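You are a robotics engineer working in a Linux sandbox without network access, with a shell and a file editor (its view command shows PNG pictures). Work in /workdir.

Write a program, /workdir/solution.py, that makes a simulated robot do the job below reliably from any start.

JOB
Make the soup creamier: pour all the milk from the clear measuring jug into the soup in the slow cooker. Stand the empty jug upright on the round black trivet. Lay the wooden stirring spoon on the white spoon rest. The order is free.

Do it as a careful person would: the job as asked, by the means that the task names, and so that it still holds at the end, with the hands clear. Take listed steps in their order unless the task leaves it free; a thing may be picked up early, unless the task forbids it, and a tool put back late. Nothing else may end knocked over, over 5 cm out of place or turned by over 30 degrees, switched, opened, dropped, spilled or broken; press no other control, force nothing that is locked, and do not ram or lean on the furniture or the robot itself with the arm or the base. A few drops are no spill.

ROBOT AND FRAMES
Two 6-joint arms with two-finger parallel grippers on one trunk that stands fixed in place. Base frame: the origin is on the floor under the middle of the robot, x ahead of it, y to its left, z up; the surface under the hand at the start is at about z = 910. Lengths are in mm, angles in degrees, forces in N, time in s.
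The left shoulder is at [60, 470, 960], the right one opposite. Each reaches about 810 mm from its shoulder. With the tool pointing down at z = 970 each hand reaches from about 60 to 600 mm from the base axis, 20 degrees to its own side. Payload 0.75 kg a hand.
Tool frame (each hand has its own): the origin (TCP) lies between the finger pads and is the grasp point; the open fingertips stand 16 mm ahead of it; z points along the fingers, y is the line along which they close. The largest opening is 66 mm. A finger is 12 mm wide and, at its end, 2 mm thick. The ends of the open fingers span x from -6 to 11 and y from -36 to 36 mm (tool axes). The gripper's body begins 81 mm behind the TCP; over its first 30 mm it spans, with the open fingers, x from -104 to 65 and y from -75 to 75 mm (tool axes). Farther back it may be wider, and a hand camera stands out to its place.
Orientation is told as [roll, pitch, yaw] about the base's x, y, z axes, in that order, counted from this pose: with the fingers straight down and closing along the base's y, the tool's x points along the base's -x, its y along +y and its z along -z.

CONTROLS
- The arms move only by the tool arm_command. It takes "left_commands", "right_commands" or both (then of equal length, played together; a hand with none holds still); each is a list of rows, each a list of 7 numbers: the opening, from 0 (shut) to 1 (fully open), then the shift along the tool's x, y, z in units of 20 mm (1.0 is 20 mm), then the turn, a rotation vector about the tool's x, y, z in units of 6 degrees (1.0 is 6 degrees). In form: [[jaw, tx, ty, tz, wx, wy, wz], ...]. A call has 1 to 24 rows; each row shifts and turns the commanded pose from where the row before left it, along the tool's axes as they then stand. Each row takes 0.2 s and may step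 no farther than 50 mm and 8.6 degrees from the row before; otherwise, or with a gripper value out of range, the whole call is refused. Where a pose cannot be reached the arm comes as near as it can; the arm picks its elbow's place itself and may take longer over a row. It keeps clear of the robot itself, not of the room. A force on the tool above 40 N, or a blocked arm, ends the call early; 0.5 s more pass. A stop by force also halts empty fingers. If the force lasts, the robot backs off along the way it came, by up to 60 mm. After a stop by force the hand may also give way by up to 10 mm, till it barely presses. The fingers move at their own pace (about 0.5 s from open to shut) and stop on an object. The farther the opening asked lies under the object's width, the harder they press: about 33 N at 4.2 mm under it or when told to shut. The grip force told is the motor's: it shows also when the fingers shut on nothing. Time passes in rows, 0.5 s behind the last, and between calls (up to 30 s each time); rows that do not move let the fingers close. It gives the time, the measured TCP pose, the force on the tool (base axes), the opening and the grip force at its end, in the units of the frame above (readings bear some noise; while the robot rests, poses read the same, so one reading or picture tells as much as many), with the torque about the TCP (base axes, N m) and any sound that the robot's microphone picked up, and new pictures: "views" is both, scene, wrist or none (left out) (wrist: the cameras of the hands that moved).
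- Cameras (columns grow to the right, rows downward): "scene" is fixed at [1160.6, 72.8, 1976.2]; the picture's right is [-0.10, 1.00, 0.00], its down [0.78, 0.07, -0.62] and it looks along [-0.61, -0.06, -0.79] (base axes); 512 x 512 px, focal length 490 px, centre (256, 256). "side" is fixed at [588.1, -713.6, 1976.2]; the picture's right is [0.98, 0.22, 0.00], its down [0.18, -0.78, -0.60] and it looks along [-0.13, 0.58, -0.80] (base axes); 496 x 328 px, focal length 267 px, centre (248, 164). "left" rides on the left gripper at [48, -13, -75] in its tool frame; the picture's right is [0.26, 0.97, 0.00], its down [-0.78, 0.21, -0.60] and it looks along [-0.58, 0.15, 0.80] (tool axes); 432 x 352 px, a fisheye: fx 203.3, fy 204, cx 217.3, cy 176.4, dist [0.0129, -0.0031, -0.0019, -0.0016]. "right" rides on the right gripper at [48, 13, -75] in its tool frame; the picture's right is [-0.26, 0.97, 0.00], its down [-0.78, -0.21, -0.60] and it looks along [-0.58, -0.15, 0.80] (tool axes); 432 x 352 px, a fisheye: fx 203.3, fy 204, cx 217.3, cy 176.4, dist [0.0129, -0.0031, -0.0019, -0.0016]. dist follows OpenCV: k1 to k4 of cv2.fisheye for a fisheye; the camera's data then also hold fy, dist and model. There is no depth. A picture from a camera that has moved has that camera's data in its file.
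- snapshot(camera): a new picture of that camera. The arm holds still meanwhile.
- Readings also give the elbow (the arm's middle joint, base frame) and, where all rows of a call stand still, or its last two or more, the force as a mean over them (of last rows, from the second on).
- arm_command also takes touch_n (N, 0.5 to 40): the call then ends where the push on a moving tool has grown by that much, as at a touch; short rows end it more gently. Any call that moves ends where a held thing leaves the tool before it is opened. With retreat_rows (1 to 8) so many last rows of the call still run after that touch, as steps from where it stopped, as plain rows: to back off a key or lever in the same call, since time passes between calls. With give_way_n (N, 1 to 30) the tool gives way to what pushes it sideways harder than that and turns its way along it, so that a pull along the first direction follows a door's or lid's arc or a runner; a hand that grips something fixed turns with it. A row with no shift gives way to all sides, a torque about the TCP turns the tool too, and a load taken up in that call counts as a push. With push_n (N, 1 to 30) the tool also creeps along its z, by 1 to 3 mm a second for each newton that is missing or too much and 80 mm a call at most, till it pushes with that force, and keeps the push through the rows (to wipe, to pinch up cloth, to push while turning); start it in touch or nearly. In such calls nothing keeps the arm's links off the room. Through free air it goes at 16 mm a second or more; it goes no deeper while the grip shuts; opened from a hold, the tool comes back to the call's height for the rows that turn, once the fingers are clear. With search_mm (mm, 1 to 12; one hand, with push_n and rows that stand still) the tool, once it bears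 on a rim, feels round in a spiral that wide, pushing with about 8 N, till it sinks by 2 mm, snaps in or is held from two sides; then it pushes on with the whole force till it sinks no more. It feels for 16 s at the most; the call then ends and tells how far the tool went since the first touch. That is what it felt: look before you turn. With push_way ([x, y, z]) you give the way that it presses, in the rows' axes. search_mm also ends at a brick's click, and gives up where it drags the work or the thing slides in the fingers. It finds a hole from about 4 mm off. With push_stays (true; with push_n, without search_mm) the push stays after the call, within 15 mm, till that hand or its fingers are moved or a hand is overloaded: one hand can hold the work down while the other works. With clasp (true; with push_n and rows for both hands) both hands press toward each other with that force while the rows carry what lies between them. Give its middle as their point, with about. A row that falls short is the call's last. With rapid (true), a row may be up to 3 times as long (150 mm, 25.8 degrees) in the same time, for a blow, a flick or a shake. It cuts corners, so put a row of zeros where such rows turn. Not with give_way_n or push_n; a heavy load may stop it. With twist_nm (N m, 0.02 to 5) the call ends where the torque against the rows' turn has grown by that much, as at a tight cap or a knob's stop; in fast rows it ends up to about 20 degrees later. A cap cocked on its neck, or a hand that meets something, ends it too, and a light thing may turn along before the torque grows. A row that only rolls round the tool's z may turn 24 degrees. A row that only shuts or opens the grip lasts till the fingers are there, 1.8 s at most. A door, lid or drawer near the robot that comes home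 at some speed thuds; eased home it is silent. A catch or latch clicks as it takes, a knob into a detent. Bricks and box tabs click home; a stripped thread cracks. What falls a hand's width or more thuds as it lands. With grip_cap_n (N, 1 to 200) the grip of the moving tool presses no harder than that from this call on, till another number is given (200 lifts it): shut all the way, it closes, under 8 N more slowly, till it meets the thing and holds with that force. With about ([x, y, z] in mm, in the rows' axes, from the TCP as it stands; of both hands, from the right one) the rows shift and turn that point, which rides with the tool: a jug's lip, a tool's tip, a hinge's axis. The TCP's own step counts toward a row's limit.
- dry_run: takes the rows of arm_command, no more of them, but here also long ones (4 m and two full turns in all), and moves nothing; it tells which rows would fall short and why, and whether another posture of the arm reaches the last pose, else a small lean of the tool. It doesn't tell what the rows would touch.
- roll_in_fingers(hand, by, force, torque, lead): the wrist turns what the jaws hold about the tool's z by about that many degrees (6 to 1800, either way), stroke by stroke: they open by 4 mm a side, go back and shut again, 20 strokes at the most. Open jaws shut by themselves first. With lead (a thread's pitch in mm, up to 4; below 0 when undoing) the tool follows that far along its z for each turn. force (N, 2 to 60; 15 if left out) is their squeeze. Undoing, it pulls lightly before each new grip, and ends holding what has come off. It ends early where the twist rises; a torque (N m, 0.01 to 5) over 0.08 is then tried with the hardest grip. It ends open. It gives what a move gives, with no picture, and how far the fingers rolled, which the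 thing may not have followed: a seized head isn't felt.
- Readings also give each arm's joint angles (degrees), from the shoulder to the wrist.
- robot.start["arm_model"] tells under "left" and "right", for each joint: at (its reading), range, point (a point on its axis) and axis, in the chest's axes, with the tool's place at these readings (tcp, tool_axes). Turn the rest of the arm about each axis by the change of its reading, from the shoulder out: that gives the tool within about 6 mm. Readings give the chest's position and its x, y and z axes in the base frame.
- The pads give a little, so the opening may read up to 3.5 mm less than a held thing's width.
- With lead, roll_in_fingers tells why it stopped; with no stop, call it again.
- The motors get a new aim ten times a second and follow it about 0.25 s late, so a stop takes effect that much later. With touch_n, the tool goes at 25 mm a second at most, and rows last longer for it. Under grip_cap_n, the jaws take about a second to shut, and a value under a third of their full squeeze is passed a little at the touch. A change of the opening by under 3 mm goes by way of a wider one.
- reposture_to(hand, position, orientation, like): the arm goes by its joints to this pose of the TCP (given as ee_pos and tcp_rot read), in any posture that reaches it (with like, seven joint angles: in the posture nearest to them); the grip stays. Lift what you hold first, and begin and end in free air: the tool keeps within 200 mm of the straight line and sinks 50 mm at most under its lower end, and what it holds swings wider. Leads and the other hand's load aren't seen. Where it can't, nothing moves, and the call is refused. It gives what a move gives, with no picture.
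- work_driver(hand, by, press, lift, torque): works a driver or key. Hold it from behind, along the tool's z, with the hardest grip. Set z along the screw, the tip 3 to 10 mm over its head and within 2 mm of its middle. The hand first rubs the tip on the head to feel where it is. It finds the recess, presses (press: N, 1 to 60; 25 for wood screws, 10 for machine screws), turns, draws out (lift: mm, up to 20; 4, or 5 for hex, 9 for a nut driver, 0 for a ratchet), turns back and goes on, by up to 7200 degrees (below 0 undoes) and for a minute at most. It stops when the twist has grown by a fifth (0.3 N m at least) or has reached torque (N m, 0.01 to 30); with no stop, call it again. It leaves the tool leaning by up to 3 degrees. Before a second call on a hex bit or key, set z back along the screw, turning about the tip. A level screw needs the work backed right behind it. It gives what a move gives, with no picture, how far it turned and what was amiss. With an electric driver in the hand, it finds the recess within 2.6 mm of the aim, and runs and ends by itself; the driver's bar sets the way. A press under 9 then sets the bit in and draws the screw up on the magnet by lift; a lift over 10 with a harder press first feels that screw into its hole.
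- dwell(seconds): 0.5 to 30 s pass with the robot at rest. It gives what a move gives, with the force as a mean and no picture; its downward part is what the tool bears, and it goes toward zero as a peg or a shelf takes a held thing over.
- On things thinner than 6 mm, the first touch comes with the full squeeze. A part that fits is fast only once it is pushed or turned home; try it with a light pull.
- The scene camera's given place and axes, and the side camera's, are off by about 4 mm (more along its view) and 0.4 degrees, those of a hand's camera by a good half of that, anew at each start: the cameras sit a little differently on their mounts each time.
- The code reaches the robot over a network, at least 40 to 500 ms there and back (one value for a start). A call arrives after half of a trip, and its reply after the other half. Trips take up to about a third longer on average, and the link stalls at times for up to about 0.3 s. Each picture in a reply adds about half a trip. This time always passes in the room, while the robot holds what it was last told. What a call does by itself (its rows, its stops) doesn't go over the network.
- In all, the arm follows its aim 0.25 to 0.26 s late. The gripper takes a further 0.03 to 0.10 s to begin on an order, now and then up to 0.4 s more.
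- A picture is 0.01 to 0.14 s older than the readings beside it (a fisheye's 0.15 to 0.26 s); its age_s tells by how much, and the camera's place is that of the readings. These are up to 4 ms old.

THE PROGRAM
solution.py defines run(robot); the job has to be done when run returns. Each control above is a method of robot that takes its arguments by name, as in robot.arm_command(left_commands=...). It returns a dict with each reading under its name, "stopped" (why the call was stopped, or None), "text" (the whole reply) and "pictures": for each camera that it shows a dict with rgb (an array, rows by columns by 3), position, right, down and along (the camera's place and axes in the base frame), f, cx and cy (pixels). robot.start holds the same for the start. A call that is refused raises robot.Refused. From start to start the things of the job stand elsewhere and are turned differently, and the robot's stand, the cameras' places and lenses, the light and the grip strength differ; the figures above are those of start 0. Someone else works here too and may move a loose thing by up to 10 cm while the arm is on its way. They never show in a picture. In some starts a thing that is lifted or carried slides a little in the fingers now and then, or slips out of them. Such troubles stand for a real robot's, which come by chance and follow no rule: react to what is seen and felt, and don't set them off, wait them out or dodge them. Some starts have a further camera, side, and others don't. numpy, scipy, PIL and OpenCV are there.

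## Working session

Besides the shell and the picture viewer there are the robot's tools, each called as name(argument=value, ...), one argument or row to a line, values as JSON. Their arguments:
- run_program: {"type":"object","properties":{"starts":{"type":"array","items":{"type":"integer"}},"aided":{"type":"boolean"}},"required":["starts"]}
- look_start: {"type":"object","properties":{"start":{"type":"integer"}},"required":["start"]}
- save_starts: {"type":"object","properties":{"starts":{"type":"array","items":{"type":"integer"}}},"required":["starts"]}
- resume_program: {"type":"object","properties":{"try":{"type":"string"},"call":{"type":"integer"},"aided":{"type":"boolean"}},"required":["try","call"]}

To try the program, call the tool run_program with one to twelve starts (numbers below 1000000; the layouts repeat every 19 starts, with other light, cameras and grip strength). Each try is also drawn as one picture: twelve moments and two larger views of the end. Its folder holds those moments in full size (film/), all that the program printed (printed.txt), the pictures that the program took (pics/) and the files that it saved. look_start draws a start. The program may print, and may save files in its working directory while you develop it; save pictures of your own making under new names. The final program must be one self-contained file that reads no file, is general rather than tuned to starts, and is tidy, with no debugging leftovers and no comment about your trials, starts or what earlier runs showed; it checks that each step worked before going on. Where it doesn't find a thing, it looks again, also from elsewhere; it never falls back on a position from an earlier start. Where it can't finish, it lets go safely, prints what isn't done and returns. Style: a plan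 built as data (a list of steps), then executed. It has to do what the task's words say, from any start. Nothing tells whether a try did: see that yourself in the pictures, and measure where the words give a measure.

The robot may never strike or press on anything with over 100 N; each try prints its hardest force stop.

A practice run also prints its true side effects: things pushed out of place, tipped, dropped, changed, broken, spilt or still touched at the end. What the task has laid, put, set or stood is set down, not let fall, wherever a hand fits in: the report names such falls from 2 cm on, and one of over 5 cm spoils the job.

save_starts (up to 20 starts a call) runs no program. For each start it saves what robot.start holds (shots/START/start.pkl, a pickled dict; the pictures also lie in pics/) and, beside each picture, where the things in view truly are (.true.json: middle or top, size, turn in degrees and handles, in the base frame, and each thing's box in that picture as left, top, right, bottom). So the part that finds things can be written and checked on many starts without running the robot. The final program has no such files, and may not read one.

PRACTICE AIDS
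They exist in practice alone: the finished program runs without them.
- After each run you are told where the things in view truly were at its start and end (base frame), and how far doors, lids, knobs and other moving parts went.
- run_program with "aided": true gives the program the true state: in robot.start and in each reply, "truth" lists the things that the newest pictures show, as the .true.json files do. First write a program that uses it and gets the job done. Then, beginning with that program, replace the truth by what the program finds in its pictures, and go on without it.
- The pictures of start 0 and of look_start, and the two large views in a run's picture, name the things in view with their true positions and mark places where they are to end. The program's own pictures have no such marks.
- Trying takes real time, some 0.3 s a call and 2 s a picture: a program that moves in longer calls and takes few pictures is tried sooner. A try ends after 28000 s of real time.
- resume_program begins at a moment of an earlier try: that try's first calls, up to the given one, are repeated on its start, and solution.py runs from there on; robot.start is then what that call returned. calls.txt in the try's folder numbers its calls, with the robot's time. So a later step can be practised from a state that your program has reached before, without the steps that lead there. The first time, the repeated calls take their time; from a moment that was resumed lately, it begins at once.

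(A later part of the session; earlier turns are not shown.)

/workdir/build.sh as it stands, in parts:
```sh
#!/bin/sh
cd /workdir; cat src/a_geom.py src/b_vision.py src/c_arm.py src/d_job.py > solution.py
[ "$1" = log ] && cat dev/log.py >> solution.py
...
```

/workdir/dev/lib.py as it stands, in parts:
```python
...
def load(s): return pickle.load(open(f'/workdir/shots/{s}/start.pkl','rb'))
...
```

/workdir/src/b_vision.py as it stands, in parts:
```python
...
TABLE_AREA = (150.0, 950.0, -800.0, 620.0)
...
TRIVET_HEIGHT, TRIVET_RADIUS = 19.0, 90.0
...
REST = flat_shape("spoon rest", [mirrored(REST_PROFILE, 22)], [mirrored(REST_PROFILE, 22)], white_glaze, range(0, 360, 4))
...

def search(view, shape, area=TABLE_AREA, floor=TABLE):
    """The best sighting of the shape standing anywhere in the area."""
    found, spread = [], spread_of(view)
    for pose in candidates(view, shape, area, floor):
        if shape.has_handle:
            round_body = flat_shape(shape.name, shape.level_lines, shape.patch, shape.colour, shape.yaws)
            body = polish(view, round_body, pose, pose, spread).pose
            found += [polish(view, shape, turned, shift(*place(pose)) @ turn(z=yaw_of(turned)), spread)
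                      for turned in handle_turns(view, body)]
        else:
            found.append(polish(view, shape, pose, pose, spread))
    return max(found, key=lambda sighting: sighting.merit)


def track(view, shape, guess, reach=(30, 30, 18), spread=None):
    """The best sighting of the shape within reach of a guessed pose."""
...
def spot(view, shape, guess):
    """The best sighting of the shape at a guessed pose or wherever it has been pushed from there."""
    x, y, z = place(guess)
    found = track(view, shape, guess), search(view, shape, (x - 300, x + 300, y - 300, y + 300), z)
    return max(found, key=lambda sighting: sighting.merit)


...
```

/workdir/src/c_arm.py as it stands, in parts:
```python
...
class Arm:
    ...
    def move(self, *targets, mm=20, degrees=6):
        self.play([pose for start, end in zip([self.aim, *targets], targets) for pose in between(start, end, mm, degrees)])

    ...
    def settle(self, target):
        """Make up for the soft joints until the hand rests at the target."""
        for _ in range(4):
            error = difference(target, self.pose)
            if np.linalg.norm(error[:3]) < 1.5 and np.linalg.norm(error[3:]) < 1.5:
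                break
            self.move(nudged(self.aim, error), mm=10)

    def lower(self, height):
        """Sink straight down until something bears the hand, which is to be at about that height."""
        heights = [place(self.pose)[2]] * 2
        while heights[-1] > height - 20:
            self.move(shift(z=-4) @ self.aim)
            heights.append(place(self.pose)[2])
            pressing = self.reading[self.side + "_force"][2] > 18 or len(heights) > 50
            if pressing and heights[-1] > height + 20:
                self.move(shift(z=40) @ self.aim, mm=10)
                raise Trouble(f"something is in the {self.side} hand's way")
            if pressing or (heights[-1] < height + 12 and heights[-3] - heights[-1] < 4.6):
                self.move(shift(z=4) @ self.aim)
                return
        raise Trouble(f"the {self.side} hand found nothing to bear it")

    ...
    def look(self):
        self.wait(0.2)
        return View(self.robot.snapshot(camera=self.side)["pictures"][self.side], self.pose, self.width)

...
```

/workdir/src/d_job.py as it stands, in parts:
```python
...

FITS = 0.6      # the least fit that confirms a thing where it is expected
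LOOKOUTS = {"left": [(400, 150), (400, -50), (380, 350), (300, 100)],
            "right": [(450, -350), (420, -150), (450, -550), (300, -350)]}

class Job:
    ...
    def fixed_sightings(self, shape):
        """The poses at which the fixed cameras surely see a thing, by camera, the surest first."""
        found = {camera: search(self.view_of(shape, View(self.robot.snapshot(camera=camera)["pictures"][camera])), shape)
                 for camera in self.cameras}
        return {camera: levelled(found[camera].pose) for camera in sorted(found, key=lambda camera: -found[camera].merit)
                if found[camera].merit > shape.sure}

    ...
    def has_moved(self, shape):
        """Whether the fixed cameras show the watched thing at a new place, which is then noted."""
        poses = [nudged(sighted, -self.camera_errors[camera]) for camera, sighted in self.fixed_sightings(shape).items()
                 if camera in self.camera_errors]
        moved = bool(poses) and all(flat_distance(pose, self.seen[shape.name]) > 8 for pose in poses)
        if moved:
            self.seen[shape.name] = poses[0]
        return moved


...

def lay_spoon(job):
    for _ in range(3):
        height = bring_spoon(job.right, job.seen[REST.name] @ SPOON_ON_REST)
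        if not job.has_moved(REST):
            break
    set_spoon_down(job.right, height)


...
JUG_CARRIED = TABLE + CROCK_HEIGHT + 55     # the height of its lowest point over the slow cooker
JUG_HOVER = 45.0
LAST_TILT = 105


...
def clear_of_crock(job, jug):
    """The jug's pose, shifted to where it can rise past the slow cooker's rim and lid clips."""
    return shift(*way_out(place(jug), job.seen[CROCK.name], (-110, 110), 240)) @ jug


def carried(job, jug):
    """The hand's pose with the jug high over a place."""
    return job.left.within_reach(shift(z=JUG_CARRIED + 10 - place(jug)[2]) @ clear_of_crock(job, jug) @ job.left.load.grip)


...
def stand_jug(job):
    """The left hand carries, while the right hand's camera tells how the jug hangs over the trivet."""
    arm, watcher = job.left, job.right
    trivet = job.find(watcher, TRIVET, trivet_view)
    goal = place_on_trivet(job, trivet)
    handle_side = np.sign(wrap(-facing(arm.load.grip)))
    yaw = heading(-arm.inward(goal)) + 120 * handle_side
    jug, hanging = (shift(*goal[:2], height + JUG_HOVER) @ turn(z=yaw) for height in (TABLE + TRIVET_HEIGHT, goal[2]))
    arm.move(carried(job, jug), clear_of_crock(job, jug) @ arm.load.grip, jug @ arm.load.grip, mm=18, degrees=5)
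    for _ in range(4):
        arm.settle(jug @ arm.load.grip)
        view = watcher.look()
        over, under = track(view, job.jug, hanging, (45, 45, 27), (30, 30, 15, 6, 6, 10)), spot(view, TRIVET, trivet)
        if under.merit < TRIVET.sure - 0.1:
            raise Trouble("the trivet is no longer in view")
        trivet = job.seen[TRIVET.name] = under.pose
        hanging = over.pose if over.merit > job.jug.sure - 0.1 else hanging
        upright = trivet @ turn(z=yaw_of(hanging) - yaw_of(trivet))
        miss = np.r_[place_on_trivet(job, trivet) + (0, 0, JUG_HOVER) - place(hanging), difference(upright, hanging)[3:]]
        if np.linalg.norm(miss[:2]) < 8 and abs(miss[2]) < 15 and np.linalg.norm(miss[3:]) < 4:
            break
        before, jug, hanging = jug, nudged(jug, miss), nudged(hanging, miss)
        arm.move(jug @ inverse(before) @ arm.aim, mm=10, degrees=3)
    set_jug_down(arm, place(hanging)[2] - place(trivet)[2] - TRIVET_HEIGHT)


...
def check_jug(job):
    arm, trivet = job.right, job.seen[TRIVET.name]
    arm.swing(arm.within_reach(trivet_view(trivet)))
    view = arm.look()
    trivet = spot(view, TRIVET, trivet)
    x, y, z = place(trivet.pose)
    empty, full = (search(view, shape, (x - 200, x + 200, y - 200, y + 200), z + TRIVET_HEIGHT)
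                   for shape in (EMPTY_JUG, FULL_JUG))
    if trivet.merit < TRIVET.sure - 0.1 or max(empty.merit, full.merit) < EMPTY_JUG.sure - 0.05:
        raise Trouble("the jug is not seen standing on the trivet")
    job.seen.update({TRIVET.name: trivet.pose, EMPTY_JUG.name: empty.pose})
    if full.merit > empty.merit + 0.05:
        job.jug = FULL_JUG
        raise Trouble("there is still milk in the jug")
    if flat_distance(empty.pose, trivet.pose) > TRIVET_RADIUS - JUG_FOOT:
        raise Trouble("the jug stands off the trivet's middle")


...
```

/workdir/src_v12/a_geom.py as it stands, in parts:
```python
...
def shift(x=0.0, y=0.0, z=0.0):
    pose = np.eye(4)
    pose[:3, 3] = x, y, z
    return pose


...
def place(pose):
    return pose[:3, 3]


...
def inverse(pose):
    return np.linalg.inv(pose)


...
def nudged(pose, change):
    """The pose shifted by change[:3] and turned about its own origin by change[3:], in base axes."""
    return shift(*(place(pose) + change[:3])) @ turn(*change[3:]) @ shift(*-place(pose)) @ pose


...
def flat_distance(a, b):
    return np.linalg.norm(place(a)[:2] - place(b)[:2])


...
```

```bash
cd /workdir && cp -r src src_v14 && python3 - <<'EOF'
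import re
def sub(path, old, new):
    s=open(path).read(); assert s.count(old)==1,(path,old,s.count(old)); open(path,'w').write(s.replace(old,new))
sub('src/c_arm.py','self.move(shift(z=4) @ self.aim)','self.move(shift(z=8) @ self.aim)')

sub('src/b_vision.py','''def search(view, shape, area=TABLE_AREA''','''def around(pose, mm):
    x, y, _ = place(pose)
    return x - mm, x + mm, y - mm, y + mm


def search(view, shape, area=TABLE_AREA''')
sub('src/b_vision.py','''    x, y, z = place(guess)
    found = track(view, shape, guess), search(view, shape, (x - 300, x + 300, y - 300, y + 300), z)
''','''    found = track(view, shape, guess), search(view, shape, around(guess, 300), place(guess)[2])
''')
sub('src/d_job.py','''    x, y, z = place(trivet.pose)
    empty, full = (search(view, shape, (x - 200, x + 200, y - 200, y + 200), z + TRIVET_HEIGHT)
''','''    empty, full = (search(view, shape, around(trivet.pose, 200), place(trivet.pose)[2] + TRIVET_HEIGHT)
''')
sub('src/d_job.py','''        poses = [nudged(sighted, -self.camera_errors[camera]) for camera, sighted in self.fixed_sightings(shape).items()
                 if camera in self.camera_errors]
        moved = bool(poses) and all(flat_distance(pose, self.seen[shape.name]) > 8 for pose in poses)
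''','''        before = self.seen[shape.name]
        poses = [nudged(sighted, -self.camera_errors[camera]) for camera, sighted in self.fixed_sightings(shape).items()
                 if camera in self.camera_errors and flat_distance(sighted, before) < FARTHEST_PUSH]
        moved = bool(poses) and all(flat_distance(pose, before) > 8 for pose in poses)
''')
sub('src/d_job.py','''FITS = 0.6      # the least fit that confirms a thing where it is expected
''','''FITS = 0.6              # the least fit that confirms a thing where it is expected
FARTHEST_PUSH = 130.0   # by someone else, with the cameras' error
''')
sub('src/d_job.py','''def lay_spoon(job):
    for _ in range(3):''','''def lay_spoon(job):
    job.has_moved(REST)
    for _ in range(3):''')
sub('src/d_job.py','''    arm.move(carried(job, jug), clear_of_crock(job, jug) @ arm.load.grip, jug @ arm.load.grip, mm=18, degrees=5)
    for _ in range(4):
        arm.settle(jug @ arm.load.grip)
        view = watcher.look()
''','''    arm.move(carried(job, jug), clear_of_crock(job, shift(z=JUG_DROP) @ jug) @ arm.load.grip, mm=18, degrees=5)
    hand = jug @ arm.load.grip
    for looks_left in range(4, -1, -1):
        arm.move(shift(z=JUG_DROP) @ hand, hand, mm=10, degrees=3)
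        view = watcher.look()
''')
sub('src/d_job.py','''        if np.linalg.norm(miss[:2]) < 8 and abs(miss[2]) < 15 and np.linalg.norm(miss[3:]) < 4:
            break
        before, jug, hanging = jug, nudged(jug, miss), nudged(hanging, miss)
        arm.move(jug @ inverse(before) @ arm.aim, mm=10, degrees=3)
''','''        if not looks_left or np.linalg.norm(miss[:2]) < 8 and abs(miss[2]) < 15 and np.linalg.norm(miss[3:]) < 3.5:
            break
        hand, hanging = nudged(hanging, miss) @ inverse(hanging) @ hand, nudged(hanging, miss)
''')
sub('src/d_job.py','''JUG_HOVER = 45.0
''','''JUG_HOVER = 45.0
JUG_DROP = 40.0     # the soft arm comes down this far before a look, so that it hangs as it will when lowering
''')
EOF
./build.sh log
```

```text
1138 solution.py
```

run_program(
  starts=[2,4,6,11,12,13],
  aided=true,
)

```text
start 2: the program ran to its end; ended at 274 s after 178 calls; force stops 0; side effects: none; picture: runs/015_start2/film.png
truly, at the start (base frame, mm): measuring jug middle [380.0, 165.0, 983.0], turned 90.0 degrees; stoneware crock middle [650.0, 250.0, 1055.0], turned 76.0 degrees; trivet middle [420.0, -80.0, 920.0], turned 90.0 degrees; wooden spoon middle [399.0, -350.0, 917.0], turned 90.0 degrees; spoon rest middle [508.0, -420.0, 925.0], turned -98.0 degrees; pepper shaker middle [360.0, -580.0, 954.0], turned 130.0 degrees; carrot piece middle [590.0, 351.0, 1094.0], turned 76.0 degrees; potato chunk middle [583.0, 311.0, 1093.0], turned 76.0 degrees; potato chunk middle [593.0, 349.0, 1072.0], turned 76.0 degrees; potato chunk middle [592.0, 311.0, 1072.0], turned 76.0 degrees; carrot piece middle [574.0, 273.0, 1093.0], turned 76.0 degrees; beef chunk middle [597.0, 345.0, 1041.0], turned 76.0 degrees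; beef crumble middle [600.0, 313.0, 1094.0], turned 76.0 degrees; potato chunk middle [591.0, 311.0, 1040.0], turned 76.0 degrees; melting cheese piece middle [626.0, 348.0, 1097.0], turned 76.0 degrees; potato chunk middle [589.0, 275.0, 1072.0], turned 76.0 degrees
truly, at the end (base frame, mm): measuring jug middle [427.0, -71.0, 1001.0], turned 64.0 degrees; stoneware crock middle [650.0, 250.0, 1055.0], turned 76.0 degrees; trivet middle [420.0, -80.0, 920.0], turned 90.0 degrees; wooden spoon middle [518.0, -402.0, 932.0], turned -97.0 degrees; spoon rest middle [509.0, -421.0, 925.0], turned -99.0 degrees; pepper shaker middle [360.0, -580.0, 954.0], turned 130.0 degrees; carrot piece middle [590.0, 351.0, 1094.0], turned 76.0 degrees; potato chunk middle [583.0, 311.0, 1093.0], turned 76.0 degrees; potato chunk middle [593.0, 349.0, 1072.0], turned 76.0 degrees; potato chunk middle [592.0, 311.0, 1072.0], turned 76.0 degrees; carrot piece middle [574.0, 273.0, 1093.0], turned 76.0 degrees; beef chunk middle [597.0, 345.0, 1041.0], turned 76.0 degrees; beef crumble middle [600.0, 313.0, 1094.0], turned 76.0 degrees; potato chunk middle [591.0, 311.0, 1040.0], turned 76.0 degrees; melting cheese piece middle [626.0, 348.0, 1097.0], turned 76.0 degrees; potato chunk middle [589.0, 275.0, 1072.0], turned 76.0 degrees
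truly, parts that move: left lid clip turns from 90 (shut) to 16 (open) degrees: 16 at the start, 16 to 16 on the way, 16 at the end
Done: lay the spoon on the spoon rest.
Done: pour the milk into the soup and stand the jug on the trivet.

start 4: the program ran to its end; ended at 259 s after 169 calls; force stops 0; side effects: none; picture: runs/015_start4/film.png
truly, at the start (base frame, mm): measuring jug middle [369.0, 124.0, 983.0], turned -98.0 degrees; stoneware crock middle [650.0, 250.0, 1055.0], turned 76.0 degrees; trivet middle [420.0, -80.0, 920.0], turned 90.0 degrees; wooden spoon middle [399.0, -350.0, 917.0], turned 90.0 degrees; spoon rest middle [507.0, -350.0, 925.0], turned -94.0 degrees; pepper shaker middle [360.0, -580.0, 954.0], turned 130.0 degrees; carrot piece middle [590.0, 351.0, 1094.0], turned 76.0 degrees; potato chunk middle [583.0, 311.0, 1093.0], turned 76.0 degrees; potato chunk middle [593.0, 349.0, 1072.0], turned 76.0 degrees; potato chunk middle [592.0, 311.0, 1072.0], turned 76.0 degrees; carrot piece middle [574.0, 273.0, 1093.0], turned 76.0 degrees; beef chunk middle [597.0, 345.0, 1041.0], turned 76.0 degrees; beef crumble middle [600.0, 313.0, 1094.0], turned 76.0 degrees; potato chunk middle [591.0, 311.0, 1040.0], turned 76.0 degrees; melting cheese piece middle [626.0, 348.0, 1097.0], turned 76.0 degrees; potato chunk middle [589.0, 275.0, 1072.0], turned 76.0 degrees
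truly, at the end (base frame, mm): measuring jug middle [403.0, -87.0, 1001.0], turned 178.0 degrees; stoneware crock middle [650.0, 250.0, 1055.0], turned 76.0 degrees; trivet middle [420.0, -80.0, 920.0], turned 90.0 degrees; wooden spoon middle [510.0, -341.0, 932.0], turned -94.0 degrees; spoon rest middle [507.0, -350.0, 925.0], turned -95.0 degrees; pepper shaker middle [360.0, -580.0, 954.0], turned 130.0 degrees; carrot piece middle [590.0, 351.0, 1094.0], turned 76.0 degrees; potato chunk middle [583.0, 311.0, 1093.0], turned 76.0 degrees; potato chunk middle [593.0, 349.0, 1072.0], turned 76.0 degrees; potato chunk middle [592.0, 311.0, 1072.0], turned 76.0 degrees; carrot piece middle [574.0, 273.0, 1093.0], turned 76.0 degrees; beef chunk middle [597.0, 345.0, 1041.0], turned 76.0 degrees; beef crumble middle [600.0, 313.0, 1094.0], turned 76.0 degrees; potato chunk middle [591.0, 311.0, 1040.0], turned 76.0 degrees; melting cheese piece middle [626.0, 348.0, 1097.0], turned 76.0 degrees; potato chunk middle [589.0, 275.0, 1072.0], turned 76.0 degrees
truly, parts that move: left lid clip turns from 90 (shut) to 16 (open) degrees: 16 at the start, 16 to 16 on the way, 16 at the end
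Done: lay the spoon on the spoon rest.
Done: pour the milk into the soup and stand the jug on the trivet.

start 6: the program ran to its end; ended at 333 s after 217 calls; force stops 0; side effects: none; picture: runs/015_start6/film.png
truly, at the start (base frame, mm): measuring jug middle [380.0, 115.0, 983.0], turned 90.0 degrees; stoneware crock middle [650.0, 200.0, 1055.0], turned 76.0 degrees; trivet middle [420.0, -130.0, 920.0], turned 90.0 degrees; wooden spoon middle [399.0, -400.0, 917.0], turned 90.0 degrees; spoon rest middle [521.0, -486.0, 925.0], turned -94.0 degrees; pepper shaker middle [360.0, -630.0, 954.0], turned 130.0 degrees; carrot piece middle [590.0, 301.0, 1094.0], turned 76.0 degrees; potato chunk middle [593.0, 299.0, 1072.0], turned 76.0 degrees; potato chunk middle [583.0, 261.0, 1093.0], turned 76.0 degrees; beef chunk middle [597.0, 295.0, 1041.0], turned 76.0 degrees; potato chunk middle [592.0, 261.0, 1072.0], turned 76.0 degrees; beef crumble middle [600.0, 263.0, 1094.0], turned 76.0 degrees; melting cheese piece middle [626.0, 298.0, 1097.0], turned 76.0 degrees; carrot piece middle [574.0, 223.0, 1093.0], turned 76.0 degrees; potato chunk middle [591.0, 261.0, 1040.0], turned 76.0 degrees; slow cooker cord middle [348.0, 295.0, 822.0]
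truly, at the end (base frame, mm): measuring jug middle [421.0, -118.0, 1001.0], turned 61.0 degrees; stoneware crock middle [650.0, 200.0, 1055.0], turned 76.0 degrees; trivet middle [419.0, -132.0, 920.0], turned 91.0 degrees; wooden spoon middle [522.0, -465.0, 931.0], turned -92.0 degrees; spoon rest middle [521.0, -486.0, 925.0], turned -94.0 degrees; pepper shaker middle [360.0, -630.0, 954.0], turned 130.0 degrees; carrot piece middle [590.0, 301.0, 1094.0], turned 76.0 degrees; potato chunk middle [593.0, 299.0, 1072.0], turned 76.0 degrees; potato chunk middle [583.0, 261.0, 1093.0], turned 76.0 degrees; beef chunk middle [597.0, 295.0, 1041.0], turned 76.0 degrees; potato chunk middle [592.0, 261.0, 1072.0], turned 76.0 degrees; beef crumble middle [600.0, 263.0, 1094.0], turned 76.0 degrees; melting cheese piece middle [626.0, 298.0, 1097.0], turned 76.0 degrees; carrot piece middle [574.0, 223.0, 1093.0], turned 76.0 degrees; potato chunk middle [591.0, 261.0, 1040.0], turned 76.0 degrees; slow cooker cord middle [348.0, 295.0, 822.0]
truly, parts that move: left lid clip turns from 90 (shut) to 16 (open) degrees: 16 at the start, 16 to 16 on the way, 16 at the end; right lid clip turns from 90 (shut) to 16 (open) degrees: 16 at the start, 16 to 16 on the way, 16 at the end
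pick up spoon: the wooden spoon slipped out of the right hand
   MOVED wooden spoon [391.0, -395.0, 962.0] 92.0 -> [431.0, -401.0, 915.0] 91.0 t 65.4
Done: lay the spoon on the spoon rest.
Done: pour the milk into the soup and stand the jug on the trivet.

start 11: the program ran to its end; ended at 253 s after 156 calls; force stops 0; side effects: none; picture: runs/015_start11/film.png
truly, at the start (base frame, mm): measuring jug middle [380.0, 165.0, 983.0], turned 90.0 degrees; stoneware crock middle [650.0, 250.0, 1055.0], turned 76.0 degrees; trivet middle [420.0, -80.0, 920.0], turned 90.0 degrees; wooden spoon middle [399.0, -350.0, 917.0], turned 90.0 degrees; spoon rest middle [519.0, -357.0, 925.0], turned 93.0 degrees; pepper shaker middle [360.0, -580.0, 954.0], turned 130.0 degrees; potato chunk middle [583.0, 311.0, 1093.0], turned 76.0 degrees; potato chunk middle [592.0, 311.0, 1072.0], turned 76.0 degrees; carrot piece middle [574.0, 273.0, 1093.0], turned 76.0 degrees; beef crumble middle [600.0, 313.0, 1094.0], turned 76.0 degrees; melting cheese piece middle [626.0, 348.0, 1097.0], turned 76.0 degrees; potato chunk middle [589.0, 275.0, 1072.0], turned 76.0 degrees; carrot piece middle [603.0, 285.0, 1094.0], turned 76.0 degrees; slow cooker cord middle [348.0, 345.0, 822.0]; potato chunk middle [597.0, 263.0, 1094.0], turned 76.0 degrees; potato chunk middle [630.0, 338.0, 1071.0], turned 76.0 degrees
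truly, at the end (base frame, mm): measuring jug middle [424.0, -67.0, 1001.0], turned 65.0 degrees; stoneware crock middle [650.0, 250.0, 1055.0], turned 76.0 degrees; trivet middle [419.0, -81.0, 920.0], turned 90.0 degrees; wooden spoon middle [521.0, -357.0, 934.0], turned 91.0 degrees; spoon rest middle [521.0, -357.0, 925.0], turned 96.0 degrees; pepper shaker middle [360.0, -580.0, 954.0], turned 130.0 degrees; potato chunk middle [583.0, 311.0, 1093.0], turned 76.0 degrees; potato chunk middle [592.0, 311.0, 1072.0], turned 76.0 degrees; carrot piece middle [574.0, 273.0, 1093.0], turned 76.0 degrees; beef crumble middle [600.0, 313.0, 1094.0], turned 76.0 degrees; melting cheese piece middle [626.0, 348.0, 1097.0], turned 76.0 degrees; potato chunk middle [589.0, 275.0, 1072.0], turned 76.0 degrees; carrot piece middle [603.0, 285.0, 1094.0], turned 76.0 degrees; slow cooker cord middle [348.0, 345.0, 822.0]; potato chunk middle [596.0, 263.0, 1094.0], turned 76.0 degrees; potato chunk middle [629.0, 338.0, 1071.0], turned 76.0 degrees
truly, parts that move: left lid clip turns from 90 (shut) to 16 (open) degrees: 16 at the start, 16 to 16 on the way, 16 at the end; right lid clip turns from 90 (shut) to 16 (open) degrees: 16 at the start, 16 to 16 on the way, 16 at the end
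Done: lay the spoon on the spoon rest.
Done: pour the milk into the soup and stand the jug on the trivet.

start 12: the program ran to its end; ended at 275 s after 160 calls; force stops 0; side effects: none; picture: runs/015_start12/film.png
truly, at the start (base frame, mm): measuring jug middle [380.0, 165.0, 983.0], turned 90.0 degrees; stoneware crock middle [650.0, 250.0, 1055.0], turned 76.0 degrees; trivet middle [420.0, -80.0, 920.0], turned 90.0 degrees; wooden spoon middle [399.0, -350.0, 917.0], turned 90.0 degrees; spoon rest middle [529.0, -323.0, 925.0], turned -96.0 degrees; pepper shaker middle [360.0, -580.0, 954.0], turned 130.0 degrees; potato chunk middle [583.0, 311.0, 1093.0], turned 76.0 degrees; potato chunk middle [592.0, 311.0, 1072.0], turned 76.0 degrees; carrot piece middle [574.0, 273.0, 1093.0], turned 76.0 degrees; beef crumble middle [600.0, 313.0, 1094.0], turned 76.0 degrees; melting cheese piece middle [626.0, 348.0, 1097.0], turned 76.0 degrees; potato chunk middle [589.0, 275.0, 1072.0], turned 76.0 degrees; carrot piece middle [603.0, 285.0, 1094.0], turned 76.0 degrees; slow cooker cord middle [348.0, 345.0, 822.0]; potato chunk middle [630.0, 338.0, 1071.0], turned 76.0 degrees; potato chunk middle [597.0, 263.0, 1094.0], turned 76.0 degrees
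truly, at the end (base frame, mm): measuring jug middle [428.0, -73.0, 1001.0], turned 63.0 degrees; stoneware crock middle [650.0, 250.0, 1055.0], turned 76.0 degrees; trivet middle [420.0, -80.0, 920.0], turned 90.0 degrees; wooden spoon middle [532.0, -311.0, 931.0], turned -96.0 degrees; spoon rest middle [529.0, -324.0, 925.0], turned -97.0 degrees; pepper shaker middle [360.0, -580.0, 954.0], turned 130.0 degrees; potato chunk middle [583.0, 311.0, 1093.0], turned 76.0 degrees; potato chunk middle [592.0, 311.0, 1072.0], turned 76.0 degrees; carrot piece middle [574.0, 273.0, 1093.0], turned 76.0 degrees; beef crumble middle [600.0, 313.0, 1094.0], turned 76.0 degrees; melting cheese piece middle [626.0, 348.0, 1097.0], turned 76.0 degrees; potato chunk middle [589.0, 275.0, 1072.0], turned 76.0 degrees; slow cooker cord middle [348.0, 345.0, 822.0]; carrot piece middle [603.0, 285.0, 1094.0], turned 76.0 degrees; potato chunk middle [596.0, 263.0, 1094.0], turned 76.0 degrees; potato chunk middle [630.0, 338.0, 1071.0], turned 76.0 degrees
truly, parts that move: left lid clip turns from 90 (shut) to 16 (open) degrees: 16 at the start, 16 to 16 on the way, 16 at the end; right lid clip turns from 90 (shut) to 16 (open) degrees: 16 at the start, 16 to 16 on the way, 16 at the end
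Done: lay the spoon on the spoon rest.
Done: pour the milk into the soup and stand the jug on the trivet.

start 13: the program ran to its end; ended at 249 s after 161 calls; force stops 0; side effects: none; picture: runs/015_start13/film.png
truly, at the start (base frame, mm): measuring jug middle [342.0, 181.0, 983.0], turned -93.0 degrees; stoneware crock middle [600.0, 300.0, 1055.0], turned 76.0 degrees; trivet middle [370.0, -30.0, 920.0], turned 90.0 degrees; wooden spoon middle [349.0, -300.0, 917.0], turned 90.0 degrees; spoon rest middle [468.0, -280.0, 925.0], turned 90.0 degrees; pepper shaker middle [310.0, -530.0, 954.0], turned 130.0 degrees; carrot piece middle [540.0, 401.0, 1094.0], turned 76.0 degrees; potato chunk middle [533.0, 361.0, 1093.0], turned 76.0 degrees; potato chunk middle [543.0, 399.0, 1072.0], turned 76.0 degrees; carrot piece middle [524.0, 323.0, 1093.0], turned 76.0 degrees; potato chunk middle [542.0, 361.0, 1072.0], turned 76.0 degrees; beef crumble middle [550.0, 363.0, 1094.0], turned 76.0 degrees; melting cheese piece middle [576.0, 398.0, 1097.0], turned 76.0 degrees; potato chunk middle [539.0, 325.0, 1072.0], turned 76.0 degrees; carrot piece middle [553.0, 335.0, 1094.0], turned 76.0 degrees; potato chunk middle [547.0, 313.0, 1094.0], turned 76.0 degrees
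truly, at the end (base frame, mm): measuring jug middle [358.0, -31.0, 1001.0], turned -179.0 degrees; stoneware crock middle [600.0, 300.0, 1055.0], turned 76.0 degrees; trivet middle [370.0, -30.0, 920.0], turned 90.0 degrees; wooden spoon middle [469.0, -299.0, 932.0], turned 90.0 degrees; spoon rest middle [468.0, -280.0, 925.0], turned 91.0 degrees; pepper shaker middle [310.0, -530.0, 954.0], turned 130.0 degrees; carrot piece middle [540.0, 401.0, 1094.0], turned 76.0 degrees; potato chunk middle [533.0, 361.0, 1093.0], turned 76.0 degrees; potato chunk middle [543.0, 399.0, 1072.0], turned 76.0 degrees; carrot piece middle [524.0, 323.0, 1093.0], turned 76.0 degrees; potato chunk middle [542.0, 361.0, 1072.0], turned 76.0 degrees; beef crumble middle [550.0, 363.0, 1094.0], turned 76.0 degrees; melting cheese piece middle [576.0, 398.0, 1097.0], turned 76.0 degrees; potato chunk middle [539.0, 325.0, 1072.0], turned 76.0 degrees; carrot piece middle [553.0, 335.0, 1094.0], turned 77.0 degrees; potato chunk middle [546.0, 313.0, 1094.0], turned 76.0 degrees
truly, parts that move: left lid clip turns from 90 (shut) to 16 (open) degrees: 16 at the start, 16 to 16 on the way, 16 at the end
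Done: lay the spoon on the spoon rest.
Done: pour the milk into the soup and stand the jug on the trivet.
```

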